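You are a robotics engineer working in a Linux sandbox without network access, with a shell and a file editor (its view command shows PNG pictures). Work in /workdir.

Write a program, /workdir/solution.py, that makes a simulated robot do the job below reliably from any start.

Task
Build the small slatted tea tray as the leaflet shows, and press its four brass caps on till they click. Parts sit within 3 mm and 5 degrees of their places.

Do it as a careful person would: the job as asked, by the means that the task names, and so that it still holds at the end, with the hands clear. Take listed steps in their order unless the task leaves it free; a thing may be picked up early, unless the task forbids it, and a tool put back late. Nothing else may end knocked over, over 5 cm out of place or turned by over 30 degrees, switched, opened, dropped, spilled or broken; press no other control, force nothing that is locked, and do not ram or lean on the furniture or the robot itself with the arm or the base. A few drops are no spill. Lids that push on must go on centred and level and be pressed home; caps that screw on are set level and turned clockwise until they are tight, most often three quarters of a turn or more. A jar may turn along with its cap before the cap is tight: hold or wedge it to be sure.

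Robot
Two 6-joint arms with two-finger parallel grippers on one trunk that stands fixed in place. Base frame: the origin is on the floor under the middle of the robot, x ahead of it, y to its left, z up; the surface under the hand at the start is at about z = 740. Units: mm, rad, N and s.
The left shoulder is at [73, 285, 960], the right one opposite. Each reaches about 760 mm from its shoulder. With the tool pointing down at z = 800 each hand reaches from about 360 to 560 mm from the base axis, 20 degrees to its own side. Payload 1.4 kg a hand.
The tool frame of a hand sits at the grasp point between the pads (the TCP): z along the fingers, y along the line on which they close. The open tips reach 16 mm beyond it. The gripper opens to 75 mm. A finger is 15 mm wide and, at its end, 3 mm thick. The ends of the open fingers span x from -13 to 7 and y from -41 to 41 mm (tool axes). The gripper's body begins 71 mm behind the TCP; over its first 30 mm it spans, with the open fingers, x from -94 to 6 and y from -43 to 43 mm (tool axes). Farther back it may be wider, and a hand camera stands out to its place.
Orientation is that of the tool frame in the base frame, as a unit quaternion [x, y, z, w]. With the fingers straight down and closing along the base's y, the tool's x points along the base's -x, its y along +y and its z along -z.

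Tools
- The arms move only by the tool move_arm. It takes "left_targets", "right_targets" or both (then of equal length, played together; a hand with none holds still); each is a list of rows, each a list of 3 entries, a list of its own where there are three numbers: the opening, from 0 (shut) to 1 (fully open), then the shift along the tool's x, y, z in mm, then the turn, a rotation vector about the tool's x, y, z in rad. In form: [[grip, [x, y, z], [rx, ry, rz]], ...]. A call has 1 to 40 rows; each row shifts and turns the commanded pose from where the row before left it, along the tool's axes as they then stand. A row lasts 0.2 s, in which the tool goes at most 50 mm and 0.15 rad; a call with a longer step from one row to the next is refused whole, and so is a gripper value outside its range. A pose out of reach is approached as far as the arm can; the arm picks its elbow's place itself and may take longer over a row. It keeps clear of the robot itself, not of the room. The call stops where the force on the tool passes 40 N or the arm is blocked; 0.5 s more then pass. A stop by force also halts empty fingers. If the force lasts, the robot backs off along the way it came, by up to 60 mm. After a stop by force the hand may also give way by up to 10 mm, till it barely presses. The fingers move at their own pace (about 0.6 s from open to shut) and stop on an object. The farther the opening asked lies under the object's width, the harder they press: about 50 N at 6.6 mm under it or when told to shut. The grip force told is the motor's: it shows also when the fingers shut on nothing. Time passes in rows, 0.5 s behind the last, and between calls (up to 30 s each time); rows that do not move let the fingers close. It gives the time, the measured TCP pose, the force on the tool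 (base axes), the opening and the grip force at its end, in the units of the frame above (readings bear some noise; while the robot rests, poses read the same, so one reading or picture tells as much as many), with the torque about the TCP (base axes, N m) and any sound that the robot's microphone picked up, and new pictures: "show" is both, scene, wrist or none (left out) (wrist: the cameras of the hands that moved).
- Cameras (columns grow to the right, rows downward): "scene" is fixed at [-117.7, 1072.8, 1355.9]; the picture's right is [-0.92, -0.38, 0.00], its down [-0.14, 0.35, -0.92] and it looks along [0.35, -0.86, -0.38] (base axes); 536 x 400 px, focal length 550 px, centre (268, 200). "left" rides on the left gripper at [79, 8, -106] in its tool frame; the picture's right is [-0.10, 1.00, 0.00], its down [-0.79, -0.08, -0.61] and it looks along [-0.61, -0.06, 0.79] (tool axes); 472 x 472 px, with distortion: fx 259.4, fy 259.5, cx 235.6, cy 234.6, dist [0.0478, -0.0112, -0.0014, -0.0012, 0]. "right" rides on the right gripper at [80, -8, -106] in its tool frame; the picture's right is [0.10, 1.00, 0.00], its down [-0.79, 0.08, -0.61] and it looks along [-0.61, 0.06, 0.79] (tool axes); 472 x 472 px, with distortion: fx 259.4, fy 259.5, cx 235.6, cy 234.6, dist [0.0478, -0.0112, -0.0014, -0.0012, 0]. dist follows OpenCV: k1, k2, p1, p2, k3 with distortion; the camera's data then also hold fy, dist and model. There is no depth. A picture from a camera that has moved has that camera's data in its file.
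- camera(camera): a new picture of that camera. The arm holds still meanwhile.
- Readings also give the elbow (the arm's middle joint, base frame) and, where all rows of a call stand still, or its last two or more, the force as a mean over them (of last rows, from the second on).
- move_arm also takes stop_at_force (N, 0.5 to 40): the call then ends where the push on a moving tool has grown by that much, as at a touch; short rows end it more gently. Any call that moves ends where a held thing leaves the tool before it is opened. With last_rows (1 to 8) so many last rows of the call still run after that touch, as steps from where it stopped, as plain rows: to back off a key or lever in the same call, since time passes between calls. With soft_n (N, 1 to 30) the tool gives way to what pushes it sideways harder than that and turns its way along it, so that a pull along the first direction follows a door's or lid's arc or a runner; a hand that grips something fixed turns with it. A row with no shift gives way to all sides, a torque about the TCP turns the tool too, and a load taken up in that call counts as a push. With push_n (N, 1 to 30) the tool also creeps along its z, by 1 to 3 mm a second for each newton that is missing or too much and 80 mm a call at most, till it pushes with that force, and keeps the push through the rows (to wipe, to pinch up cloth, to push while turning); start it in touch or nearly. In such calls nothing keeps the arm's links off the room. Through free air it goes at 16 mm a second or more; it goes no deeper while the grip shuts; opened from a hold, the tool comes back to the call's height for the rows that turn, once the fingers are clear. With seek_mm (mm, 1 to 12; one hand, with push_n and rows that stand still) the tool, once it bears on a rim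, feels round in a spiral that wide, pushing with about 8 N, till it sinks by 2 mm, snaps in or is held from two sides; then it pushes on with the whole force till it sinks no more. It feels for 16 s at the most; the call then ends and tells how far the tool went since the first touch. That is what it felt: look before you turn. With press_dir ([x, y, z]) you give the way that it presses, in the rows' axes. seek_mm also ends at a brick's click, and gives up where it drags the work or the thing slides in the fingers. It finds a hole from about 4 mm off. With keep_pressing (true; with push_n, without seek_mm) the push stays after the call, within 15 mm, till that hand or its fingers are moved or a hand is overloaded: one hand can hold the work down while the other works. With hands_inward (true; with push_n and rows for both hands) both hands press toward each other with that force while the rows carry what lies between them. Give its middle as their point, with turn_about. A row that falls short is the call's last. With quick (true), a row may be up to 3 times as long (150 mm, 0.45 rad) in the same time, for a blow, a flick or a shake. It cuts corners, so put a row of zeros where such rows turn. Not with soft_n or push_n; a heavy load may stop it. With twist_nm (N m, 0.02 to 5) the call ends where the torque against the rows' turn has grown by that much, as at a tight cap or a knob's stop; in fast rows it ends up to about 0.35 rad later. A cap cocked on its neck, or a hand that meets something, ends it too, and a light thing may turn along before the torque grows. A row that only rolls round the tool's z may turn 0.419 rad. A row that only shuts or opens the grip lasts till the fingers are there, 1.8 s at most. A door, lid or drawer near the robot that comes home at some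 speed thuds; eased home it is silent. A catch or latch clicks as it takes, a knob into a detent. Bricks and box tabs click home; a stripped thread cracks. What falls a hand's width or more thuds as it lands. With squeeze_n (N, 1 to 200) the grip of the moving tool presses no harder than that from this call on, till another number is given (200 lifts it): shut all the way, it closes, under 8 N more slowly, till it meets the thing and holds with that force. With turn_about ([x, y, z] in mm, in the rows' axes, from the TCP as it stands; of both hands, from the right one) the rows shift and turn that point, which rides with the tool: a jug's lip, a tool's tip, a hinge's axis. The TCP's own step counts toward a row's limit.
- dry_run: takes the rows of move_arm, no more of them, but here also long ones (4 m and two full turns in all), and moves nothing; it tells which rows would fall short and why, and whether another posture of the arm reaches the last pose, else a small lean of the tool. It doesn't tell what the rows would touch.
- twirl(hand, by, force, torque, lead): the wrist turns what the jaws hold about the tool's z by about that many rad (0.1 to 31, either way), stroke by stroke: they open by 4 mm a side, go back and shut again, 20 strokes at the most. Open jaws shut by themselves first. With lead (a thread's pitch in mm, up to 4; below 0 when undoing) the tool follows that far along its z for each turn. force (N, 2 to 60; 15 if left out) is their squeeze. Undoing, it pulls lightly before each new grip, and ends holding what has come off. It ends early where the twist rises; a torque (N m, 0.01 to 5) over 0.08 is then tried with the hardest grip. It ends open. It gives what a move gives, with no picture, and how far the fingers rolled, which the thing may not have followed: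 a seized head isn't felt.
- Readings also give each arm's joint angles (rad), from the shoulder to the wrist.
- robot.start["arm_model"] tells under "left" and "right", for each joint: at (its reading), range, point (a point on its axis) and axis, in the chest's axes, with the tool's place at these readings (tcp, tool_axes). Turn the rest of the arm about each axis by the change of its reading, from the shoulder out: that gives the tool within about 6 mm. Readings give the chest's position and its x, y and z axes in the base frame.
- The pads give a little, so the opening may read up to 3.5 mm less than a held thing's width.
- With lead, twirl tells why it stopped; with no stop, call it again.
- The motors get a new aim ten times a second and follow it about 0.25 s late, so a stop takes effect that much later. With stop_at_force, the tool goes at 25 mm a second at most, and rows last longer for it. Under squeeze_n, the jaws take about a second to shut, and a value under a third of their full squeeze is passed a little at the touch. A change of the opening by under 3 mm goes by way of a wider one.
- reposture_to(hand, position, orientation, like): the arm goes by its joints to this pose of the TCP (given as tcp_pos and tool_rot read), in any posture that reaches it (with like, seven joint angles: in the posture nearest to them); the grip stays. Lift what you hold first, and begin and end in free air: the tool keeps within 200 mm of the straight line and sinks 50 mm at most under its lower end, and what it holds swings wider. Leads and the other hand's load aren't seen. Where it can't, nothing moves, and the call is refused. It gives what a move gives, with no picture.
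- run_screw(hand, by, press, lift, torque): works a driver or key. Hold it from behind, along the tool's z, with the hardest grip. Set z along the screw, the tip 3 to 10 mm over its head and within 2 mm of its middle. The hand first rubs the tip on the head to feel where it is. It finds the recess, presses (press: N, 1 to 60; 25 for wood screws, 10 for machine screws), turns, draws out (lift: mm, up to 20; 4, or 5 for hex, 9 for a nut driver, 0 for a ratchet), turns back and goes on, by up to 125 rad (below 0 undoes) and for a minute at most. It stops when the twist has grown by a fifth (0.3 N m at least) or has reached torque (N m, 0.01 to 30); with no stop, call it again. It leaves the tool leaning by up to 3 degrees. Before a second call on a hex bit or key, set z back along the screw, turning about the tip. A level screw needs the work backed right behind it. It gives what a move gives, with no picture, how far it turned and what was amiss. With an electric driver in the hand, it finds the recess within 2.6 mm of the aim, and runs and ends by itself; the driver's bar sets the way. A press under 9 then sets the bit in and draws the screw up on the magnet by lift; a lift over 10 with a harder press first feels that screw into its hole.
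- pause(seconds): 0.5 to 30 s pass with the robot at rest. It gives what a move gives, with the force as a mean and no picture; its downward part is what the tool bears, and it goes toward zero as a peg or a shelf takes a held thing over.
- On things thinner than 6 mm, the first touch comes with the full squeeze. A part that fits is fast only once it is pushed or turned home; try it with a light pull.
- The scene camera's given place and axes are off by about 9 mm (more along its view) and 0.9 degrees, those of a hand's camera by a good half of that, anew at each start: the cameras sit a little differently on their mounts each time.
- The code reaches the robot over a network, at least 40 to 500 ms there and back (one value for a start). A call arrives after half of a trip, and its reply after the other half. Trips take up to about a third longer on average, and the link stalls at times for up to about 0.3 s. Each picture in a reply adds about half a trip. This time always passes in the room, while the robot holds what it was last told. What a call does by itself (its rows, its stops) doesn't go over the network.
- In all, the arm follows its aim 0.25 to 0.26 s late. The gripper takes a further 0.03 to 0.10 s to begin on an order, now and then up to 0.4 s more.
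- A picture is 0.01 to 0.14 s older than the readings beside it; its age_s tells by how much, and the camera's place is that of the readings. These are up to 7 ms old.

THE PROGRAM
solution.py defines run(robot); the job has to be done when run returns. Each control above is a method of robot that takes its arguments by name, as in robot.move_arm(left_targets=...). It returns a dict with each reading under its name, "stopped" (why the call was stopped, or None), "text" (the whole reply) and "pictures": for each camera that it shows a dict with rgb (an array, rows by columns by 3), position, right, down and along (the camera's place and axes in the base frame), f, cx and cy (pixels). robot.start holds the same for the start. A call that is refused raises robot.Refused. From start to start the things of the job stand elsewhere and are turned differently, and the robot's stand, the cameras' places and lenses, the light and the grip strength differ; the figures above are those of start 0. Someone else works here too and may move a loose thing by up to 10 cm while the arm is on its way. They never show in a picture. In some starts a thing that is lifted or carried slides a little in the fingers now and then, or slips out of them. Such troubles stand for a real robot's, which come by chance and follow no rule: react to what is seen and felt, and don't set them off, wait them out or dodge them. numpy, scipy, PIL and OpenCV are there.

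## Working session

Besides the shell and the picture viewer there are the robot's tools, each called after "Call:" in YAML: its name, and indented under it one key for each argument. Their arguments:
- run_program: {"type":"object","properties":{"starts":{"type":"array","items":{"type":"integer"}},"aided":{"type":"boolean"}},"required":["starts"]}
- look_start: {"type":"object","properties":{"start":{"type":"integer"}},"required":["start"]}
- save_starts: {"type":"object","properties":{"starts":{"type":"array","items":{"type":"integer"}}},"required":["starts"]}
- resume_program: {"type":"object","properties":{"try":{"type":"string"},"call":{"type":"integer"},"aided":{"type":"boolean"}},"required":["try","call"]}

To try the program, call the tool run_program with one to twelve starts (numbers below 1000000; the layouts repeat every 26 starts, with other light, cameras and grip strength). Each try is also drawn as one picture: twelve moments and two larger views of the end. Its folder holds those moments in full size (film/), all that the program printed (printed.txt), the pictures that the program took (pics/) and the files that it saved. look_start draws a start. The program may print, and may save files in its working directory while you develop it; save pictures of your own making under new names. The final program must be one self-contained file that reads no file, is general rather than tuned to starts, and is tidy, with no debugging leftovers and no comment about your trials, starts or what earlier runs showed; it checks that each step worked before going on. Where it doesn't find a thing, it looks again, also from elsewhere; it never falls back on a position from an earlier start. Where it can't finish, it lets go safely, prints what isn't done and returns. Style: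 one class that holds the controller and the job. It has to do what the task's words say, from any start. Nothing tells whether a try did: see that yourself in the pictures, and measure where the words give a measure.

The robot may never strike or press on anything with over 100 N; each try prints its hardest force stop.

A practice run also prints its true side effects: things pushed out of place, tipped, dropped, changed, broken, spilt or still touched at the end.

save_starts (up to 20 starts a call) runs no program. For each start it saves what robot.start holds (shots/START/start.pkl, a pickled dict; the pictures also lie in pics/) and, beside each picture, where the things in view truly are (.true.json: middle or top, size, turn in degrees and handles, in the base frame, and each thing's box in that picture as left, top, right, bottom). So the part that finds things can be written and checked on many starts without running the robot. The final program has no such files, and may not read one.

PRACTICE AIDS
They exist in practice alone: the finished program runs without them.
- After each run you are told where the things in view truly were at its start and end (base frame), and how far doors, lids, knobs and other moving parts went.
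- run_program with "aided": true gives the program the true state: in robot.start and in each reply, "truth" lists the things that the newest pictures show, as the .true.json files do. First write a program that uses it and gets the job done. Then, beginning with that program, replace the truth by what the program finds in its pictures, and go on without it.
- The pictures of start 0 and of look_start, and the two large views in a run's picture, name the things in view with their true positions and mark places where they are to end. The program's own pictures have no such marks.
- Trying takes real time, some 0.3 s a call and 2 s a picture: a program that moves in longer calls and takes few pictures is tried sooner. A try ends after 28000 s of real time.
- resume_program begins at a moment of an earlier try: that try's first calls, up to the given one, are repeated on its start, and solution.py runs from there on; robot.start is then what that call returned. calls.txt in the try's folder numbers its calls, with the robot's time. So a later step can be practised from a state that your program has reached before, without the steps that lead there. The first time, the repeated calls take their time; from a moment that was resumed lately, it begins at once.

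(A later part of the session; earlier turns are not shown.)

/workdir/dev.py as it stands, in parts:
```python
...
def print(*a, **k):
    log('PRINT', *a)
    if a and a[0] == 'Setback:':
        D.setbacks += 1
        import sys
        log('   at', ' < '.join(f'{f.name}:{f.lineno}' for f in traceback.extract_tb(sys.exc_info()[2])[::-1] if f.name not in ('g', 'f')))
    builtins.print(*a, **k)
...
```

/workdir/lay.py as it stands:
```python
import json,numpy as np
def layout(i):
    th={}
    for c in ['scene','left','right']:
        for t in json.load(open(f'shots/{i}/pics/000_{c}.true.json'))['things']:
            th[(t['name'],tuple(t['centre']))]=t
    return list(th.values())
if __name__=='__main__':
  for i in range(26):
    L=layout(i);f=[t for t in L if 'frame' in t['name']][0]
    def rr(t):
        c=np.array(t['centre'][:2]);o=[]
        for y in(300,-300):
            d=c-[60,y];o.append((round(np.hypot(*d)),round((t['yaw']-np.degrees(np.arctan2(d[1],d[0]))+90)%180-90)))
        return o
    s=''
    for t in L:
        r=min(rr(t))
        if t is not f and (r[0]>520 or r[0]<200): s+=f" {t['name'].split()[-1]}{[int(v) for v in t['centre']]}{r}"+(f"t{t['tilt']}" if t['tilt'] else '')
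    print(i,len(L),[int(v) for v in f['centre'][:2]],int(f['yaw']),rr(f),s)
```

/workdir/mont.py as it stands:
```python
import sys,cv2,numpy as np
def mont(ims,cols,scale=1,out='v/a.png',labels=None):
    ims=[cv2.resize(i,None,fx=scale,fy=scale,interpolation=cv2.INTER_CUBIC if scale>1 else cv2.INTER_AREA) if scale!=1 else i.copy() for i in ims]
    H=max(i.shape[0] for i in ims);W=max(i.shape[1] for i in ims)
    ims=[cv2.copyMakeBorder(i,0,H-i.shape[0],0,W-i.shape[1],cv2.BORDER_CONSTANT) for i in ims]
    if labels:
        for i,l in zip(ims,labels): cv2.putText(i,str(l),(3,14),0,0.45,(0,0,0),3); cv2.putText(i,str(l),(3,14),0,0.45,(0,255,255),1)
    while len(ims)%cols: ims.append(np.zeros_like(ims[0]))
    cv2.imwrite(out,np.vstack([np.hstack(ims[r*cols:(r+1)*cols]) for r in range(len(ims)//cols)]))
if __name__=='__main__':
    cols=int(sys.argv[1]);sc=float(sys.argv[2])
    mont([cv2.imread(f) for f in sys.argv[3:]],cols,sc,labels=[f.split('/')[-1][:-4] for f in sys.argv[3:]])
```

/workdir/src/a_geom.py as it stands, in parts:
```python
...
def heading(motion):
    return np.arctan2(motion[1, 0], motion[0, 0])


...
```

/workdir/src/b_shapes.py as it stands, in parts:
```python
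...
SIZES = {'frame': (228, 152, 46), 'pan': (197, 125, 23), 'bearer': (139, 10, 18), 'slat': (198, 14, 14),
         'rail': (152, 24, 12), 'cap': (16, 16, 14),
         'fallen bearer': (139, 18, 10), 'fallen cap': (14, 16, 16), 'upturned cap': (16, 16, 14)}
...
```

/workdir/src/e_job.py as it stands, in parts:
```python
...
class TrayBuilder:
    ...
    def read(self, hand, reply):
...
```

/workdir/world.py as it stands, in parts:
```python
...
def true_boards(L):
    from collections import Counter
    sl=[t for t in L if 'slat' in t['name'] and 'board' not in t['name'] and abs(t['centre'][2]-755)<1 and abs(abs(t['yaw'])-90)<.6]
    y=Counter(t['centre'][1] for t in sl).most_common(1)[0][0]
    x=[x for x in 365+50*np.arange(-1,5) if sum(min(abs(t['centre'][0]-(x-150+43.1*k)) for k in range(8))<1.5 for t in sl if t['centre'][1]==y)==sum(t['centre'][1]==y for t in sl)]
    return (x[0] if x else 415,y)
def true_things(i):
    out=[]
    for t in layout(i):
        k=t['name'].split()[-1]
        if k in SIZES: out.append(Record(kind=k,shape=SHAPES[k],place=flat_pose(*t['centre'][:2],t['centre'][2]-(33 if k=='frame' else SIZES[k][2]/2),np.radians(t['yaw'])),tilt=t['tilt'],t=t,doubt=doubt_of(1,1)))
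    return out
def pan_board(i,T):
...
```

```bash
cd /workdir && cat t52.py && cat t50.py && cat dev.py && cat allmock.sh && cat lg.sh
```

```text
exec(open('off.py').read());import re
S=[];OK=[]
for n,a,b,t,_ in pickle.load(open('runs/027_start7/body.pkl','rb')):
    m=re.search(r"fall short: row 8 \(row 8: the arm would meet the robot's body; short by ([\d.]+)",t)
    if m: S.append((n,pose(X*float(m[1]))@b,30))
    elif 'every' in t: OK.append((n,b,30))
for n,y,yaw,lean,side,b,t in pickle.load(open('runs/030_start7/body.pkl','rb')):
    m=re.search(r"row 3: the arm would meet the robot's body; short by ([\d.]+)",t)
    if m and 'row 2' not in t: S.append((n,pose(X*float(m[1]))@b,23))
def cloud(o):
    front=np.array([(5,3,14.3),(6,7.5,-14),(6,27,-61)]);back=np.array([(-8.4,1.5,11.4),(-30,5,-14),(-70,20,-61)])
    F=np.vstack([np.linspace(a,b,8) for l in(front,back) for a,b in zip(l,l[1:])]);F=np.vstack([(F+Y*o/2)*(1,s,1) for s in(1,-1)])
    B=[(x,y,z) for x in np.linspace(6,-94,8) for y in np.linspace(-43,43,7) for z in(-71,-86,-101)]
    C=[(x,y,z) for x,z in((50,-100),(73,-97),(96,-93),(110,-111)) for y in(-25,0,25)]
    return np.vstack([F,B,C])
def dist(P,Y0,z0=797,z1=857):
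    d=np.stack([P[:,0]-165,abs(P[:,1])-Y0,abs(P[:,2]-(z0+z1)/2)-(z1-z0)/2],1)
    return np.linalg.norm(np.maximum(d,0),axis=1)+np.minimum(d.max(1),0)
np.set_printoptions(precision=1)
if __name__=='__main__':
  for Y0 in(380,390,400,410,420,440):
    G=np.array([dist(apply(T,cloud(o)),Y0).min() for n,T,o in S if abs(T[1,3])>330]);H=np.array([min(dist(apply(pose(X*d)@T,cloud(o)),Y0).min() for d in range(0,200,10)) for n,T,o in OK])
    print(Y0,len(G),np.percentile(G,[0,5,25,50,75,90,100]),len(H),np.sort(H)[:6])
  rows=[]
  for n,T,o in S:
    P0=cloud(o);g=dist(apply(T,P0),400);i=g.argmin();rows.append((g[i],n,*T[:3,3],*P0[i],*apply(T,P0[i]),*T[:3,2]))
  rows=np.array(rows);rows=rows[np.argsort(-rows[:,0])];print(len(rows),np.percentile(rows[:,0],[0,5,25,50,75,90,100]));print(rows[:22]);print(rows[-6:])
exec(open('off.py').read());exec(open('world.py').read())
for i,kind,p in [(5,'slat',(173,246,740,-90)),(7,'slat',(166,300,740,-90)),(20,'slat',(734,388,740,-67)),(17,'cap',(732,-95,740,0)),(17,'bearer',(786,277,744,-31)),(1,'bearer',(796,323,740,-37))]:
    w=trueworld(i);w.parts=[];t=make_thing(kind,flat_pose(*p[:3],np.radians(p[3])));H=relief(w.ground,[w.frame])
    for h in w.hands:
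        c,T=w.take_costs(h,t,H)
        for k in np.argsort(c)[:2]:
            if np.isfinite(c[k]): print(i,kind,h.name,round(c[k],1),T[k][:3,3],'lean',np.degrees(LEANS[k%len(LEANS)]).round(),'side',np.degrees(np.arcsin(T[k][2,1])).round(),joints_for(h,t.place@T[k]))


# ================================================================ DEV ONLY
import pickle, time as _t, traceback, builtins
np.set_printoptions(precision=1, suppress=True, linewidth=200)
LOG = open('log.txt', 'w')
D = Record(job=None, n=0, calls=0, views=[], opts={}, fits=[], odd=set(), setbacks=0, truth=None, tries={})
def log(*a):
    t = D.job.reply['time_s'] if D.job and D.job.reply else 0
    builtins.print(f'[{D.calls} {t:.0f}s]', *a, file=LOG, flush=True)
def print(*a, **k):
    log('PRINT', *a)
    if a and a[0] == 'Setback:':
        D.setbacks += 1
        import sys
        log('   at', ' < '.join(f'{f.name}:{f.lineno}' for f in traceback.extract_tb(sys.exc_info()[2])[::-1] if f.name not in ('g', 'f')))
    builtins.print(*a, **k)
def fmt(step): return f'{step[:3]} {np.degrees(step[3:])}'
def overlay(v, items):
    S = 2
    im = cv2.resize(np.clip(balanced(v.rgb)[..., ::-1], 0, 255).astype(np.uint8), None, fx=S, fy=S, interpolation=cv2.INTER_CUBIC)
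    for it in items:
        e = visible_edges(v, *it)
        for u, o in zip(e.pixels, e.outline):
            cv2.circle(im, tuple(((u + .5) * S * 16 - 8).astype(int)), 12, (0, 255, 0) if o else (255, 255, 0), -1, cv2.LINE_AA, 4)
    return im[:700]
def truth_near(kind, place):
    best = None
    mid = apply(place, Z * (33 if kind == 'frame' else SIZES[kind][2] / 2))
    for t in (D.truth or []):
        if plain_kind(kind) in t['name'] and 'board' not in t['name'] and 'centre' in t:
            d = mid - t['centre']
            if best is None or np.linalg.norm(d) < np.linalg.norm(best[0]): best = d, t
    return best
def vs_truth(kind, place):
    b = truth_near(kind, place)
    return '' if b is None else f'| err {b[0]}'
_observe = TrayBuilder.observe
def observe(view, thing, doubt, others, needed, margin=0.0):
    before = thing.place
    f = _observe(view, thing, doubt, others, needed, margin)
    import sys
    who = sys._getframe(1).f_code.co_name
    if hasattr(view, 'n') and who != 'examine':
        bl = [(inverse(view.camera @ f.place) @ o.place, o.shape.boxes + [[-margin], [margin]]) for o in others]
        if who != 'identify':
            if who != 'review' or not any(i[0] is thing.shape for i in view.items): view.items.append((thing.shape, f.place, bl))
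            if not D.opts.get('quiet'): cv2.imwrite(f'v{view.n:03d}.jpg', overlay(view, view.items), [1, 85])
            log(f'  v{view.n} {who[8:] if who.startswith('observe') else who} {thing.kind} mer {f.merit:.2f} sup {f.support:.2f} s{f.surprise} n {f.seen:.0f} moved', fmt(to_step(inverse(before) @ thing.place)), 'sd', np.sqrt(np.diag(thing.doubt))[:3], vs_truth(thing.kind, thing.place), '' if f.good else 'BAD')
        D.fits.append(Record(n=view.n, who=who, kind=thing.kind, before=before, place=view.camera @ f.place, doubt=doubt, others=[(o.kind if hasattr(o, 'kind') else 'frame', o.place) for o in others], merit=f.merit, filled=[s.filled for s in D.job.seats], errors=view.hand.errors))
    return f
TrayBuilder.observe = staticmethod(observe)
_view = TrayBuilder.view
def view(self, hand):
    v = _view(self, hand); D.n += 1; v.n = D.n; v.items = []
    D.truth = self.reply.get('truth')
    D.views.append(Record(n=v.n, png=cv2.imencode('.png', self.reply['pictures'][hand.name]['rgb'])[1], lens=v.lens, joints=v.joints, width=v.width, hand=hand.number, truth=D.truth, call=D.calls))
    return v
TrayBuilder.view = view
def wrap(name, before=None, after=None):
    f = getattr(TrayBuilder, name)
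    def g(self, *a, **k):
        if before: before(self, *a, **k)
        r = f(self, *a, **k)
        if after: after(self, r, *a, **k)
        return r
    setattr(TrayBuilder, name, g)
def a_play(s, r, hand, path, look=False, **k):
    if D.opts.get('moves') and s.heights is not None:
        g = tool_pose(hand, hand.goal)
        log(f'    play {len(path)} z {g[2,3]-TABLE:.1f} off', hand.tool[:3, 3] - g[:3, 3], 'q', (hand.joints - hand.goal) * 1e3, 'F', np.round(s.reply[hand.name + '_contact_force']), 'w', hand.width)
wrap('play', after=a_play)
def a_stock(s, r, *a):
    log('STOCK', ' '.join(f'{p.kind}{np.round(p.place[:3,3]).astype(int).tolist()}:{p.score:.2f}' for p in s.parts))
    log('frame', s.frame.place[:3, 3], np.degrees(heading(s.frame.place)).round(1))
    dump()
wrap('take_stock', after=a_stock)
def b_grasp(s, plan):
    A = plan.tool[:3, :3]
    log(f'GRASP {plan.part.kind} {plan.hand.name} cost {plan.costs.min() if hasattr(plan, "costs") else 0:.1f} direct {getattr(plan, "direct", None)} at', plan.part.place[:3, 3], 'tool', plan.tool[:3, 3], 'lean', np.degrees(np.arcsin(A[2, 0])).round(), 'side', np.degrees(np.arcsin(A[2, 1])).round())
wrap('grasp', before=b_grasp, after=lambda s, r, plan: log('  closed', plan.hand.width, 'hold', fmt(to_step(inverse(plan.tool @ np.eye(4)) @ inverse(plan.hand.hold)))))
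wrap('pick', after=lambda s, r, plan: log('  picked', r, 'tips', apply(inverse(plan.hand.hold), hand_points(plan.hand.width)[0])[:, 2].min().round(1)))
wrap('insert', before=lambda s, hand, seat, mouth: log('INSERT', seat.kind, seat.place[:3, 3], 'q', np.round(joints_for(hand, s.frame.place @ mouth @ inverse(hand.hold)), 2).tolist()), after=lambda s, r, *a: log('  inserted', r))
def a_enter(s, r, hand, mouth, aim, attempt):
    D.tries[hand.held.kind] = D.tries.get(hand.held.kind, 0) + 1
    log(f'  enter {hand.held.kind} #{attempt} shift', r[0], f'depth {r[1]:.1f}', 'F', np.round(s.reply[hand.name + '_contact_force']))
wrap('enter', after=a_enter)
wrap('lower', after=lambda s, r, hand, tool, h: log('  lowered', (hand.tool[:3, 3] - tool[:3, 3]), 'F', np.round(s.reply[hand.name + '_contact_force'])))
wrap('press', after=lambda s, r, hand, *a: log('  press', r))
wrap('release', before=lambda s, hand, seat: log('  release at', fmt(to_step(inverse(s.frame.place @ seat.place) @ hand.tool @ hand.hold))))
wrap('identify', after=lambda s, r, part: log('IDENTIFY', part.kind, part.place[:3, 3], np.degrees(heading(part.place)).round(), vs_truth(part.kind, part.place)))
wrap('put_down', before=lambda s, hand: log('PUT DOWN', hand.held.kind))
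wrap('drag', before=lambda s, plan: log('DRAG to', plan.goal[:3, 3], np.degrees(heading(plan.goal)).round()))
wrap('review', after=lambda s, r, seat, *v: log('  REVIEW', seat.kind, seat.place[:3, 3], r, seat.filled))
wrap('mark', after=lambda s, r, seat, filled: log('MARK', seat.kind, seat.place[:3, 3], filled))
wrap('regain', before=lambda s, hand: log('REGAIN'))
wrap('look_round', before=lambda s: log('LOOK ROUND'))
class Spy:
    def __init__(s, r): s.r = r; s.start = r.start; s.Refused = r.Refused
    def __getattr__(s, n):
        def f(**k):
            D.calls += 1
            r = getattr(s.r, n)(**k)
            odd = [l for l in r['text'].splitlines() if not l.startswith(('left_', 'right_', 'time_s', 'chest', 'stopped')) and 'picture' not in l and 'joints allow' not in l]
            odd = [l for l in odd if l not in D.odd or 'heard' in l]; D.odd.update(odd)
            if odd and n == 'move_arm': log('TEXT', ' | '.join(odd)[:200])
            if r.get('stopped'): log('STOP', n, r['stopped'])
            if n != 'move_arm': log('call', n, r['text'][:100].replace('\n', ' | '))
            return r
        return f
def dump():
    j = D.job
    hands = [Record(**{k: v for k, v in vars(h).items() if k != 'held'}) for h in j.hands]
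    pickle.dump(dict(views=D.views, fits=D.fits, hands=hands), open('views.pkl', 'wb'))
def run(robot):
    global SETBACKS
    D.opts = OPTS
    SETBACKS = OPTS.get('setbacks', SETBACKS)
    D.job = job = TrayBuilder(Spy(robot))
    try:
        OPTS.get('main', TrayBuilder.build)(job)
    except Exception:
        log(traceback.format_exc()); builtins.print(traceback.format_exc()[-200:])
    dump()
    import resource; log('MEM', resource.getrusage(0).ru_maxrss // 1024, 'cpu', round(_t.process_time()))
    print('filled', ''.join(s.kind[0] if s.filled else '-' for s in job.seats), job.reply['time_s'], D.calls, D.tries)
cd /workdir; export OMP_NUM_THREADS=1 OPENBLAS_NUM_THREADS=1
python3 mock.py $(seq 0 2 25) > m_a.txt 2>&1 & python3 mock.py $(seq 1 2 25) > m_b.txt 2>&1; wait; cat m_a.txt m_b.txt | sort -n | cut -c1-420
#!/bin/bash
# lg.sh run_start [from to] : compact log
f=runs/$1/log.txt
grep -v " loose \| held \| frame frame\| review [a-z]* mer\| seat_views \|closed\|picked True\|inserted True\|MARK\|shows .* True" $f | cut -c1-${W:-150} | sed -n "${2:-1},${3:-400}p"
```

```bash
cd /workdir && cat src/a_geom.py | sed -n 60,164p; cat ed.py; cat world.py; cat off.py
```

```text
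def to_step(motion):
    return np.r_[motion[:3, 3], rotation_vector(motion[:3, :3])]


def apply(motion, points):
    return np.asarray(points) @ motion[:3, :3].T + motion[:3, 3]


def riding(motions, points):
    """Where some points are under each of a stack of motions."""
    return np.swapaxes(motions[..., :3, :3] @ points.T + motions[..., :3, 3:], -1, -2)


def raised(motion, height):
    return motion + np.multiply.outer(height, pose(Z) - pose())


def heading(motion):
    return np.arctan2(motion[1, 0], motion[0, 0])


def between(start, end, count):
    """Evenly spaced poses from one level pose to another."""
    turn = heading(inverse(start) @ end)
    return np.array([flat_pose(*(start[:3, 3] + share * (end[:3, 3] - start[:3, 3])), heading(start) + share * turn)
                     for share in np.linspace(0, 1, count)])


def unit(vectors):
    return vectors / np.maximum(np.linalg.norm(vectors, axis=-1, keepdims=True), 1e-9)


def tool_attitude(yaw, lean=0.0, side=0.0):
    """Fingers down with the camera behind them as seen along yaw; then leant forward and sideways."""
    return rotation(Z * yaw) @ DOWN @ rotation(X * side) @ rotation(-Y * lean)


# ---------------------------------------------------------------- the arm

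# Joints, counted alike on both arms: turret, shoulder, elbow, pitch, swing, roll.
SHOULDER_OUT, UPPER_ARM, WRIST_LINK = 20.0, 264.0, 73.9
FOREARM, FOREARM_BEND = np.hypot(245.0, 60.0), np.arctan2(245.0, 60.0) - np.pi / 2
WRIST_TO_TCP = np.array([44.0, 0.0, 166.3])
JOINT_LOW = np.array([-1.9, -1.5, 0.45, -1.53, -1.53, -2.06])
JOINT_HIGH = np.array([1.9, 2.06, 2.5, 1.53, 1.53, 2.06])


def forward(root, joints):
    """The tool's pose for one set of joint angles or a stack of them."""
    turret, shoulder, elbow, pitch, swing, roll = np.moveaxis(joints, -1, 0)
    links = np.array([shoulder, shoulder + elbow + FOREARM_BEND, shoulder + elbow + pitch])
    out, up = [np.tensordot((UPPER_ARM, FOREARM, WRIST_LINK), wave(links), 1) for wave in (np.sin, np.cos)]
    wrist = np.stack([(SHOULDER_OUT + out) * np.cos(turret), (SHOULDER_OUT + out) * np.sin(turret), up], -1)
    tools = np.zeros(np.shape(turret) + (4, 4))
    tools[..., :3, :3] = spin(Z, turret) @ spin(Y, links[2] - np.pi) @ spin(X, swing) @ spin(Z, roll) @ DOWN
    tools[..., :3, 3], tools[..., 3, 3] = root + wrist + tools[..., :3, :3] @ WRIST_TO_TCP, 1
    return tools


def solve(root, tools):
    """Joint angles for one tool pose or a stack of them; an elbow under 0.24 marks a pose out of reach."""
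    attitude = tools[..., :3, :3]
    wrist = tools[..., :3, 3] - attitude @ WRIST_TO_TCP - root
    turret = np.arctan2(wrist[..., 1], wrist[..., 0])
    c, s = np.cos(turret)[..., None], np.sin(turret)[..., None]
    turned = attitude @ DOWN
    first, third = c * turned[..., 0, :] + s * turned[..., 1, :], turned[..., 2, :]
    second = c * turned[..., 1, :] - s * turned[..., 0, :]
    hand = np.arctan2(first[..., 2], third[..., 2]) + np.pi
    swing = -np.arcsin(np.clip(second[..., 2], -1, 1))
    roll = np.arctan2(second[..., 0], second[..., 1])
    out = np.hypot(wrist[..., 0], wrist[..., 1]) - SHOULDER_OUT - WRIST_LINK * np.sin(hand)
    up = wrist[..., 2] - WRIST_LINK * np.cos(hand)
    cosine = (out ** 2 + up ** 2 - UPPER_ARM ** 2 - FOREARM ** 2) / (2 * UPPER_ARM * FOREARM)
    bend = np.arccos(np.clip(cosine, -1, 1)) - np.maximum(cosine - 1, 0)
    shoulder = np.arctan2(out, up) - np.arctan2(FOREARM * np.sin(bend), UPPER_ARM + FOREARM * np.cos(bend))
    elbow = bend - FOREARM_BEND
    return np.stack([turret, shoulder, elbow, hand - shoulder - elbow, swing, roll], -1)


def joint_room(joints):
    """How far the joint nearest to a limit still is from it."""
    return np.minimum(joints - JOINT_LOW, JOINT_HIGH - joints).min(-1)


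def reachable(joints):
    """The nearest joint angles within the limits; an arm that would have to be longer points the same way."""
    short = max(JOINT_LOW[2] + 0.04 - joints[2], 0)
    return np.clip(joints + short * np.array([0, -0.49, 1, -0.51, 0, 0]), JOINT_LOW + 0.04, JOINT_HIGH - 0.04)


def paced(corners, stride=40.0):
    """Rows of joint angles along a path through corners: eased in and out, no faster than the arm follows calmly."""
    corners = np.array(corners)
    tools = [forward(np.zeros(3), joints) for joints in corners]
    steps = np.array([to_step(inverse(a) @ b) for a, b in zip(tools, tools[1:])])
    effort = np.max([np.abs(np.diff(corners, axis=0))[:, :4].max(1) / 0.1, np.linalg.norm(steps[:, :3], axis=1) / stride,
                     np.linalg.norm(steps[:, 3:], axis=1) / 0.125], 0)
    marks = np.r_[0, np.cumsum(effort + 1e-6)]
    count = int(marks[-1] + 2.5)
    speeds = np.minimum(np.minimum(np.arange(count) + 1, count - np.arange(count)) / 2.5, 1)
    reached = np.cumsum(speeds) / speeds.sum() * marks[-1]
    return list(np.stack([np.interp(reached, marks, angles) for angles in corners.T], 1))
def sub(f,a,b,n=1):
    s=open(f).read();assert s.count(a)>=1,(f,a);assert n==0 or s.count(a)==n,(f,a,s.count(a));open(f,'w').write(s.replace(a,b))
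A='src/a_geom.py';C='src/c_vision.py';E='src/e_job.py';B='src/b_shapes.py';G='src/d_grips.py'
def between(f,a,b,new):
    s=open(f).read();i=s.index(a);k=s.index(b,i);open(f,'w').write(s[:i]+new+s[k:])
# true worlds for offline planning; exec after off.py
def ideal_hands():
    return [Record(number=n,name=nm,side=1-2*n,root=np.array([60,300*(1-2*n),959.9]),errors=np.zeros(UNKNOWNS),held=None) for n,nm in enumerate(('left','right'))]
def true_boards(L):
    from collections import Counter
    sl=[t for t in L if 'slat' in t['name'] and 'board' not in t['name'] and abs(t['centre'][2]-755)<1 and abs(abs(t['yaw'])-90)<.6]
    y=Counter(t['centre'][1] for t in sl).most_common(1)[0][0]
    x=[x for x in 365+50*np.arange(-1,5) if sum(min(abs(t['centre'][0]-(x-150+43.1*k)) for k in range(8))<1.5 for t in sl if t['centre'][1]==y)==sum(t['centre'][1]==y for t in sl)]
    return (x[0] if x else 415,y)
def true_things(i):
    out=[]
    for t in layout(i):
        k=t['name'].split()[-1]
        if k in SIZES: out.append(Record(kind=k,shape=SHAPES[k],place=flat_pose(*t['centre'][:2],t['centre'][2]-(33 if k=='frame' else SIZES[k][2]/2),np.radians(t['yaw'])),tilt=t['tilt'],t=t,doubt=doubt_of(1,1)))
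    return out
def pan_board(i,T):
    best=None
    for x in 410+50*np.arange(-1,4):
        for y in(-260,-310,-360):
            s=0
            for t in T:
                if t.kind in('pan','rail','cap','frame'):
                    c=apply(t.place,rectangle(SIZES[t.kind][0]/2,SIZES[t.kind][1]/2,0));ins=((abs(c[:,0]-x)<160)&(abs(c[:,1]-y)<115)).mean();z=t.t['foot_top_z'][0]
                    s+=(ins>.2)==(z>745) if not t.tilt else ins>0
                    if abs(abs(t.t['yaw'])-90)<.6 and z>745 and t.t['centre'][1]==y: s+=2+(abs(t.t['centre'][0]-x-80)<1)*(t.kind=='pan')*3
            if best is None or s>best[0]: best=s,x,y
    return best[1:]
def trueworld(i):
    j=blank(ideal_hands());T=true_things(i)
    j.frame=[t for t in T if t.kind=='frame'][0];j.parts=[t for t in T if t.kind!='frame']
    shape=(len(np.arange(MAP_LOW[1],MAP_HIGH[1],CELL)),len(np.arange(MAP_LOW[0],MAP_HIGH[0],CELL)))
    g=Record(low=np.array(MAP_LOW,float),seen=np.ones(shape,bool),rise=np.zeros(shape),other=np.zeros(shape,bool))
    g.table=covered(g,flat_pose(530,-50,0),730,1100)
    g.boards=covered(g,flat_pose(*true_boards(layout(i)),0),340,230)|covered(g,flat_pose(*pan_board(i,T),0),320,230)
    j.ground=g;j.update_heights();return j
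# offline helpers: exec this, then job,V=reload('011_start2')
import glob,pickle,time,sys
for f in sorted(glob.glob('src/[a-e]_*.py')): exec(open(f).read())
from mont import mont
from lay import layout
np.set_printoptions(precision=2,suppress=True,linewidth=190)
def blank(hands):
    j=TrayBuilder.__new__(TrayBuilder);j.random=np.random.default_rng(0);j.hands=hands;j.seats=make_seats();j.parts=[];j.misses=[];j.troubles=0;j.lane=None;j.heights=None
    for h in hands: h.held=None
    return j
def reload(run,last=9999):
    d=pickle.load(open(f'runs/{run}/views.pkl','rb'));j=blank(d['hands']);V={}
    for r in d["views"][:last]:
        v=Record(hand=j.hands[r.hand],lens=r.lens,rgb=cv2.imdecode(r.png,1),joints=r.joints,width=r.width,n=r.n,truth=r.truth,call=r.call);j.orient(v);V[r.n]=v
    j.fits=d['fits'];j.d=d
    return j,V
def truepose(t): return flat_pose(*t['centre'],np.radians(t['yaw']))@pose((0,0,-t['size'][2]/2))
def trueframe(s): return make_thing("frame",truepose([t for t in layout(s%26) if 'frame' in t['name']][0]))
def landpic(g):
    im=np.stack([g.boards*120+g.table*60,g.layers['green']*120+g.layers['tan']*255,np.minimum(g.rise,200)+g.layers['red']*200+g.other*50],-1)
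    return np.ascontiguousarray(np.clip(im,0,255).astype(np.uint8).transpose(1,0,2)[::-1,::-1])
def overlay(v,items,S=2,gain=1):
    im=cv2.resize((255*np.clip(balanced(v.rgb)[...,::-1]/255,0,1)**(1/gain)).astype(np.uint8),None,fx=S,fy=S,interpolation=cv2.INTER_CUBIC)
    for it in items:
        e=visible_edges(v,*it)
        for u,o in zip(e.pixels,e.outline): cv2.circle(im,tuple(((u+.5)*S*16-8).astype(int)),12,(0,255,0) if o else (255,255,0),-1,cv2.LINE_AA,4)
    return im
def rectify(v,T,o,ex,ey,w,h,s=6,grid=5,gain=1):
    gx,gy=np.meshgrid((np.arange(int(w*s))+.5)/s,(np.arange(int(h*s))+.5)/s)
    P=np.array(o,float)+gx[...,None]*np.array(ex)+gy[...,None]*np.array(ey)
    u=project(v.lens,apply(T,P)).astype(np.float32)
    im=cv2.remap(balanced(v.rgb)[...,::-1].copy(),u[...,0],u[...,1],cv2.INTER_CUBIC)
    im=(255*np.clip(im/255.,0,1)**(1/gain)).astype(np.uint8)
    if grid:
        for x in np.arange(0,w,grid):
            for y in np.arange(0,h,grid): cv2.circle(im,(int(x*s),int(y*s)),1,(0,255,0),-1)
    return im
```

```bash
cd /workdir && cat src/b_shapes.py | sed -n 60,178p; cat mock.py
```

```text
def lathe(profile, count=16):
    """The rings of a solid turned about z; its profile (radius, height) runs counter-clockwise round the material."""
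    profile = np.asarray(profile, float)
    normals = unit(np.diff(profile, axis=0)[:, ::-1] * (1, -1))
    pieces = []
    for (radius, z), before, after in zip(profile[1:], normals, normals[1:]):
        corners, (out, up) = circle(0, 0, z, radius, count), unit(before + after)
        pieces += [edge(a, b, unit((a + b) * (1, 1, 0)) * out + Z * up, np.arccos(before @ after) / 2, 0.1)
                   for a, b in zip(corners, np.roll(corners, -1, 0))]
    return np.vstack(pieces)


def box(x, y, z):
    return np.sort(np.array([x, y, z], float), 1).T


def box_corners(bounds):
    return np.array(np.meshgrid(*bounds.T)).reshape(3, -1).T


def make_shape(colour, pieces, boxes, axis=0 * Z, vivid=0.9, bar=False):
    """A shape may be round about an axis, or a plain bar along x; vivid is how much colour shows along its outline."""
    return Record(colour=colour, pieces=np.vstack(pieces), boxes=np.reshape(boxes, (-1, 2, 3)), axis=axis, vivid=vivid, bar=bar)


def moved(shape, motion):
    """A shape after a motion that turns by right angles only."""
    pieces, matrix = shape.pieces.copy(), motion[:3, :3]
    pieces[:, :9] = np.c_[apply(motion, pieces[:, :3]), pieces[:, 3:6] @ matrix.T, pieces[:, 6:9] @ matrix.T]
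    return make_shape(shape.colour, [pieces], np.sort(apply(motion, shape.boxes), 1), matrix @ shape.axis, shape.vivid)


SIGNS = [(1, 1), (-1, 1), (-1, -1), (1, -1)]
RIM_HEIGHT, PIN_HEIGHT, PIN_X, PIN_Y, POCKET_X, SLAT_PITCH = 46.0, 66.0, 107.0, 52.0, 60.0, 21.0


def frame_shape():
    side = [(100, 64), (65.5, 64), (65.5, 70), (54.5, 70), (54.5, 64), (-54.5, 64), (-54.5, 70), (-65.5, 70),
            (-65.5, 64), (-100, 64)]
    opening = np.c_[np.r_[side, -np.array(side)], np.full(20, RIM_HEIGHT)]
    pieces = [face(outline, normal, bevel=0.35, spacing=7.0) for outline, normal in (
        (rectangle(114, 76, RIM_HEIGHT), Z), (rectangle(114, 76, 24)[::-1], -Z), (rectangle(112, 73.8, 5.5)[::-1], -Z))]
    pieces.append(face(opening[::-1], Z, bevel=0.35))
    boxes = [box((-111.5, 111.5), (-73.5, 73.5), (6.5, 24))]
    for sign in (1, -1):
        boxes += [box((100 * sign, 114 * sign), (-76, 76), (24, RIM_HEIGHT)),
                  box((-114, 114), (70 * sign, 76 * sign), (24, RIM_HEIGHT))]
        boxes += [box(span, (64 * sign, 70 * sign), (24, RIM_HEIGHT)) for span in ((-100, -66), (-54, 54), (66, 100))]
    for a, b in SIGNS:
        pieces += [edge((114 * a, 76 * b, 24), (114 * a, 76 * b, RIM_HEIGHT), (a, b, 0), bevel=2.5, spacing=7.0),
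                   shank(PIN_X * a, PIN_Y * b, RIM_HEIGHT + 2, PIN_HEIGHT - 1.2, 2.9),
                   face(circle(PIN_X * a, PIN_Y * b, PIN_HEIGHT, 2.9, 6), Z, bevel=1.3)]
        boxes.append(box((PIN_X * a - 2.3, PIN_X * a + 2.3), (PIN_Y * b - 2.3, PIN_Y * b + 2.3), (24, PIN_HEIGHT - 1)))
    return make_shape('red', pieces, boxes, vivid=0.75)


def finger_shape(width):
    front = [(5.94, 2.68, 13.57), (6.17, 7.46, -14.1), (6.1, 23.0, -51.4)]
    back = [(5.01, 0.19, 14.3), (-8.42, -0.19, 11.41), (-60.0, 2.65, -47.8)]
    pieces = []
    for sign in (1, -1):
        outer, inner = [(np.array(line) + Y * width / 2) * (1, sign, 1) for line in (front, back)]
        pieces += [edge(a, b, Y * sign, ROUND, 0.0, 3.0) for a, b in zip(outer, outer[1:])]
        pieces.append(edge(inner[0], outer[0], Z + X, ROUND, 0.0, 1.2))
        if width > 30:
            pieces += [edge(a, b, -Y * sign, ROUND, 0.0, 4.0) for a, b in zip(inner, inner[1:])]
    return make_shape('black', pieces, [])


def pan_shape():
    rim = rounded_rectangle(98.5, 62.5, 14.5, 8)
    boxes = [box((-25, 25), (-6, 6), (0, 23)), box((-96, 96), (-60, 60), (0.5, 6))]
    for sign in (1, -1):
        boxes += [box((-93, 93), (59 * sign, 62 * sign), (0.5, 14)), box((95 * sign, 98 * sign), (-57, 57), (0.5, 14))]
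    return make_shape('black', [face(rim, Z, spacing=8.0), face(rim[::-1] - 14.5 * Z, -Z, spacing=8.0),
                                prism(rectangle(24.8, 5.8, 23), -Z * 18, spacing=3.0)], boxes)


def bearer_shape():
    profile, boxes = [(-69.5, 0), (69.5, 0)], [box((-69.5, 69.5), (-5, 5), (0, 9))]
    notches = (2.5 - np.arange(6)) * SLAT_PITCH
    for high, low in zip(np.r_[69.5, notches - 7.5], np.r_[notches + 7.5, -69.5]):
        profile += [(high, 9), (high, 16.5), (high - 1.5, 18), (low + 1.5, 18), (low, 16.5), (low, 9)]
        boxes.append(box((low + 0.3, high - 0.3), (-5, 5), (0, 17.3)))
    corners = np.insert(np.array(profile[:2] + profile[3:-1]), 1, -5, axis=1)
    return make_shape('tan', [prism(corners, Y * 10, bevel=0.2, spacing=2.0)], boxes)


def rail_shape():
    holes = [face(circle(x, 0, 12, 3.45, 10)[::-1], Z, bevel=0.2) for x in (PIN_Y, -PIN_Y)]
    return make_shape('red', [prism(rectangle(76, 12, 12), -Z * 12, bevel=0.75, spacing=4.0)] + holes,
                      [box((-76, 76), (-12, 12), (0, 12))], bar=True)


def slat_shape():
    return make_shape('red', [prism(rectangle(99, 7, 14), -Z * 14, bevel=0.8, spacing=4.0)],
                      [box((-99, 99), (-7, 7), (0, 14))], bar=True)


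def cap_shape():
    profile = [(3.75, 5), (3.75, 0), (6.9, 0), (8, 1.1), (8, 10.2), (6.2, 12.6), (3.5, 13.55), (0, 14)]
    return make_shape('brass', [lathe(profile), shank(0, 0, 1.1, 10.2, 8.0)], [box((-5.5, 5.5), (-5.5, 5.5), (0.5, 12.5))],
                      Z, 0.55)


SHAPES = {'frame': frame_shape(), 'pan': pan_shape(), 'bearer': bearer_shape(), 'slat': slat_shape(),
          'rail': rail_shape(), 'cap': cap_shape()}
SIZES = {'frame': (228, 152, 46), 'pan': (197, 125, 23), 'bearer': (139, 10, 18), 'slat': (198, 14, 14),
         'rail': (152, 24, 12), 'cap': (16, 16, 14),
         'fallen bearer': (139, 18, 10), 'fallen cap': (14, 16, 16), 'upturned cap': (16, 16, 14)}
BOARD = (330, 230, 8)

# A part that lies the wrong way counts as a kind of its own. A quarter turn makes it the next kind, which is given
# here with its pose in the axes of the former.
TURNED = {'fallen bearer': ('bearer', pose((0, -9, 5), rotation(-X * ROUND))),
          'fallen cap': ('cap', pose((-7, 0, 8), rotation(Y * ROUND))),
          'upturned cap': ('fallen cap', pose((-8, 0, 7), rotation(Y * ROUND)))}
for lie, (righted, quarter_turn) in TURNED.items():
    SHAPES[lie] = moved(SHAPES[righted], quarter_turn)
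exec(open('off.py').read());exec(open('world.py').read())
from scipy.spatial.transform import Rotation as Rot
import traceback
FRICTION=FRICTION*0;STIFFNESS=STIFFNESS*1e3
LENS=Record(fx=259.4,fy=259.5,cx=235.6,cy=234.6,dist=np.array([0.0478,-0.0112,-0.0014,-0.0012,0]))
def mount(n):
    s=1-2*n;r=unit(np.array([-.1*s,1,0]));a=unit(np.array([-.61,-.06*s,.79]));r=unit(r-a*(r@a));return pose((79.5,8*s,-106),np.array([r,np.cross(a,r),a]).T)
def surface(g,p): return TABLE+8*cells(g,g.boards,p)
class Fake:
    class Refused(Exception): pass
    def __init__(s,i):
        w=trueworld(i);s.g=w.ground;s.t=0;s.ev=[];s.calls=0
        s.frame=make_thing('frame',w.frame.place);s.parts=[]
        for p in w.parts:
            k=p.kind
            if k=='cap' and p.tilt>45: k='upturned cap' if p.tilt>135 else 'fallen cap'
            s.parts.append(make_thing(k,p.place))
        s.seats=make_seats()
        s.T={'left':pose((274,-13,973),DOWN),'right':pose((280,-277,971),DOWN)};s.w={'left':75.,'right':75.};s.held={'left':None,'right':None};s.heard=''
        s.start=s.reply();s.start['chest position']=[0,0,959.9];s.worst=(99,'');s.H=None
    def reply(s):
        r=dict(text=s.heard,stopped=None,time_s=s.t,pictures={});s.heard=''
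        for n,h in enumerate(s.T):
            r[h+'_tcp_pos']=s.T[h][:3,3].copy();r[h+'_tool_rot']=Rot.from_matrix(s.T[h][:3,:3]).as_quat();r[h+'_gripper_width']=s.w[h]
            c=s.T[h]@mount(n);r['pictures'][h]=dict(position=c[:3,3],right=c[:3,0],down=c[:3,1],along=c[:3,2])
        return r
    def all(s): return [s.frame]+s.parts
    def move_arm(s,show=None,**k):
        (key,rows),=k.items();h=key.split('_')[0];s.calls+=1;s.t+=.7+.2*len(rows);root=np.array([60,300 if h=='left' else -300,959.9])
        for g,d,r in rows:
            s.T[h]=T=s.T[h]@pose(d,rotation(r));o=g*75
            if joint_room(solve(root,T))<-.012: s.ev.append('LIMIT')
            if s.held[h] is None:
                if o<1 and s.w[h]>1:
                    pad=apply(T,PAD)
                    for t in s.all():
                        q=apply(inverse(t.place),pad);L=np.array(SIZES[t.kind])
                        if (abs(q[:2])<L[:2]/2+3).all() and -2<q[2]<L[2]+6:
                            hold=inverse(T)@t.place;ax=abs(hold[1,:2]).argmax()
                            s.w[h]={'frame':(14,12),'pan':(50,12),'fallen bearer':(6,18)}.get(t.kind,(16,L[1]))[ax]-1.5
                            s.held[h]=t;t.hold=hold if t is s.frame else squared(hold,t.kind);s.H=None;break
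                if s.held[h] is None: s.w[h]=o
            elif o>s.w[h]:
                t=s.held[h];s.held[h]=None;s.w[h]=o;s.H=None;s.settle(t)
            t=s.held[h]
            if t is not None:
                t.place=T@t.hold
                if t.kind=='cap' and s.seat_of(t) and not getattr(t,'snapped',0): s.heard='heard: snap';t.snapped=1
            if s.H is None: s.H=relief(s.g,[x for x in s.all() if x is not t])
            tips,rest=hand_points(s.w[h]);c=clearance(s.H,s.H.fine,T,rest)
            if c<s.worst[0]: s.worst=(round(float(c)),s.what)
            if t is not None and t is not s.frame and 'cap' not in t.kind:
                c=clearance(s.H,s.H.fine,t.place,outline_of(t.kind))
                if c<-5 and np.linalg.norm((t.place-s.frame.place)[:2,3])>125 and 'SCRAPE'+s.what not in s.ev: s.ev.append('SCRAPE'+s.what)
        return s.reply()
    def seat_of(s,t):
        for seat in s.seats:
            if seat.kind==t.kind and np.linalg.norm((s.frame.place@seat.place-t.place)[:3,3])<3.5: return seat
    def settle(s,t):
        seat=s.seat_of(t)
        if seat:
            seat.filled=True;s.parts=[p for p in s.parts if p is not t];s.frame.shape=tray_shape(s.seats);return
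        if t is not s.frame:
            if t.kind in TURNED and t.place[2,2]<.7: t.kind,q=TURNED[t.kind];t.shape=SHAPES[t.kind];t.place=t.place@q
            if t.place[2,2]<.9: s.ev.append('TILT')
        t.place=levelled(t.place);z=surface(s.g,t.place[:3,3])
        if abs(z-t.place[2,3])>5: s.ev.append(f'DROP{t.place[2,3]-z:.0f}')
        t.place[2,3]=z
        if t is s.frame and (covered(s.g,t.place,228,152)&s.g.boards).sum()>20: s.ev.append('ONBOARD')
class Mock(TrayBuilder):
    def view(s,hand):
        v=Record(hand=hand,lens=LENS,joints=hand.joints,width=hand.width,camera=camera_pose(hand,hand.joints));v.free=gripper_mask(LENS,(472,472),mount_pose(hand),v.width,3);return v
    def calibrate(s):
        for h in s.hands: h.trim*=0
        for h in s.hands: s.park(h)
        s.frame=make_thing('frame',s.robot.frame.place)
    def look_round(s):
        for h in sorted(s.hands,key=lambda h:h.parked): s.survey(h)
        s.frame.place=s.robot.frame.place
    def take_stock(s,v):
        s.ground=s.robot.g;s.ground.blocked=~s.ground.table;s.parts=[make_thing(plain_kind(p.kind),p.place) for p in s.robot.parts];s.update_heights()
    def identify(s,part):
        n=len(list(s.close_views(apply(part.place,Z*7),93,4)))
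        t=min(s.robot.parts,key=lambda t:np.linalg.norm((t.place-part.place)[:3,3]));part.kind,part.shape,part.place,part.sure=t.kind,t.shape,t.place,True
        if n<4: s.robot.ev.append('NOVIEW')
    def observe(s,view,thing,doubt,others,needed,margin=0):
        R=s.robot;mid=lambda t:apply(t.place,Z*SIZES[t.kind][2]/2)
        C=[t for t in R.all()+[make_thing(x.kind,R.frame.place@x.place) for x in R.seats if x.filled] if plain_kind(t.kind)==plain_kind(thing.kind)]
        t=min(C,key=lambda t:np.linalg.norm(mid(t)-mid(thing)));good=np.linalg.norm(mid(t)-mid(thing))<12
        e=visible_edges(view,thing.shape,inverse(view.camera)@thing.place,[(inverse(thing.place)@o.place,o.shape.boxes) for o in others]);n=e.weight@e.outline
        if n<(0 if 'cap' in thing.kind else 30 if thing is s.frame else 15): R.ev.append(f'BLIND:{thing.kind}{n:.0f}@{view.hand.tool[2,3]-TABLE:.0f}')
        if good and t.kind==thing.kind and len(GRIPS[t.kind].turns)<3: thing.place=min(t.place@GRIPS[t.kind].turns,key=lambda p:abs(p-thing.place)[:3,:3].sum())
        return Record(good=good,merit=float(good),seen=n,surprise=0)
    def review(s,seat,*v):
        n=len(list(s.seat_views(seat)))
        if n<4: s.robot.ev.append('NOSEATVIEW')
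        s.mark(seat,any(x.filled and np.allclose(x.place,seat.place) for x in s.robot.seats));return seat.filled
    def pick(s,plan):
        A=plan.tool[:3,:3];side=abs(np.degrees(np.arcsin(A[2,1])));s.robot.what=plan.part.kind[0]+plan.hand.name[0].upper()+(f'{plan.costs.min():.0f}' if plan.costs.min()>5 else '')+('' if plan.direct else '>')+('T' if plan.part.kind in TURNED else '')+(f's{side:.0f}' if side>20 else '')
        s.robot.ev.append(s.robot.what);return super().pick(plan)
    def drag(s,plan):
        s.robot.what='drag';s.robot.ev.append(f'DRAG{plan.hand.name[0].upper()}{plan.goal[:2,3].astype(int).tolist()}{np.degrees(heading(inverse(s.frame.place)@plan.goal)):.0f}'.replace(' ',''));super().drag(plan)
if __name__=='__main__':
  for i in map(int,sys.argv[1:]) if len(sys.argv)>1 else range(26):
    t0=time.time();R=Fake(i);R.what='';j=Mock(R);out=[];print=lambda *a:out.append(' '.join(map(str,a)))
    try: j.build()
    except Exception: out.append(traceback.format_exc()[-500:])
    del print;print(i,f'{R.t:.0f}s {R.calls}c {time.time()-t0:.0f}cpu',R.worst,*R.ev,'|',*[o for o in out if 'built' not in o][:3],flush=True)
```

```bash
cd /workdir && cat > t53.py <<'EOF'
exec(open('off.py').read());exec(open('world.py').read())
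for i in (5,7,17,20):
    print(i,true_boards(layout(i)),pan_board(i,true_things(i)))
    print('  ',' '.join(f"{t.kind}{np.round(t.place[:3,3]).astype(int).tolist()}/{np.degrees(heading(t.place)):.0f}" for t in true_things(i)))
print([ (t['name'],t.get('centre'),t.get('size')) for t in layout(7) if t['name'].split()[-1] not in SIZES])
EOF
python3 t53.py; ls shots/7/pics
```

```text
5 (np.int64(365), 220.0) (np.int64(360), -310)
   frame[392, 1, 740]/176 pan[484, -387, 748]/61 slat[215, 220, 748]/-90 slat[258, 220, 748]/-90 slat[331, 250, 748]/87 slat[387, 220, 748]/-90 slat[438, 292, 748]/-87 bearer[479, 228, 748]/92 rail[239, -509, 740]/160 bearer[525, 292, 748]/-73 rail[227, -370, 748]/179 cap[358, -212, 748]/55 cap[437, -110, 740]/77 cap[449, -170, 740]/115 cap[211, -143, 740]/-108
7 (np.int64(365), 270.0) (np.int64(360), -260)
   frame[425, 9, 740]/-94 pan[506, -324, 748]/-180 slat[166, 300, 740]/-90 slat[271, 343, 748]/92 slat[301, 270, 748]/-90 slat[344, 270, 748]/-90 slat[387, 270, 748]/-90 slat[430, 270, 748]/-90 bearer[634, 281, 740]/-26 rail[267, -218, 748]/-89 bearer[495, 241, 748]/113 rail[237, 0, 740]/-33 cap[296, -336, 748]/-77 cap[201, -117, 740]/-79 cap[262, -109, 740]/79 cap[313, -257, 748]/26
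17 (np.int64(565), 270.0) (np.int64(560), -260)
   frame[597, 15, 740]/-91 pan[640, -260, 748]/-90 slat[377, 105, 740]/-92 slat[458, 270, 748]/-90 slat[501, 270, 748]/-90 slat[544, 270, 748]/-90 slat[425, 81, 744]/-87 slat[630, 270, 748]/-90 bearer[721, 138, 746]/98 rail[483, -275, 748]/27 bearer[786, 277, 744]/-31 rail[450, -455, 740]/-166 cap[381, -169, 740]/103 cap[493, 33, 740]/-18 cap[386, -60, 740]/-150 cap[732, -95, 740]/8
20 (np.int64(465), 320.0) (np.int64(460), -260)
   frame[508, 49, 740]/-104 pan[540, -210, 748]/-90 slat[272, 362, 740]/96 slat[358, 320, 748]/-90 slat[316, 254, 748]/91 slat[444, 320, 748]/-90 slat[734, 388, 740]/-67 slat[530, 320, 748]/-90 bearer[573, 320, 748]/-90 rail[281, -131, 740]/87 bearer[479, 390, 748]/93 rail[346, -348, 746]/-125 cap[267, -316, 740]/106 cap[324, 124, 740]/20 cap[325, 78, 740]/-89 cap[279, -239, 740]/-167
[]
000_left.json
000_left.png
000_left.true.json
000_right.json
000_right.png
000_right.true.json
000_scene.json
000_scene.png
000_scene.true.json
```

Call:
look_start:
  start: 7

```text
time_s: 0.0
left_tcp_pos: [321.3, 89.6, 972.9]
left_tool_rot: [0.001, 1.0, -0.009, 0.002]
left_contact_force: [0.2, -0.6, 0.6]
left_moment: [-0.02, -0.04, -0.01]
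left_gripper_width: 74.9
left_grip_force: 0.0
left_joint angles: [0.599, 0.372, 0.0, 1.41, 1.347, 1.559, 0.597]
left_elbow: [157.4, 232.7, 1206.4]
right_tcp_pos: [346.5, -195.9, 971.9]
right_tool_rot: [-0.001, 1.0, -0.003, 0.009]
right_contact_force: [-1.3, -0.1, -0.4]
right_moment: [0.0, -0.03, 0.01]
right_gripper_width: 75.0
right_grip_force: 0.1
right_joint angles: [0.311, 0.272, 0.0, 1.545, 1.311, 1.581, 0.309]
right_elbow: [145.8, -269.9, 1214.7]
chest position: [0.1, -0.0, 960.0]
chest axes: [[1.0, 0.0, 0.0], [0.0, 1.0, 0.0], [0.0, 0.0, 1.0]]
pictures: runs/031_start7/pics/000_scene.png, runs/031_start7/pics/000_right.png, runs/031_start7/pics/000_left.png
```

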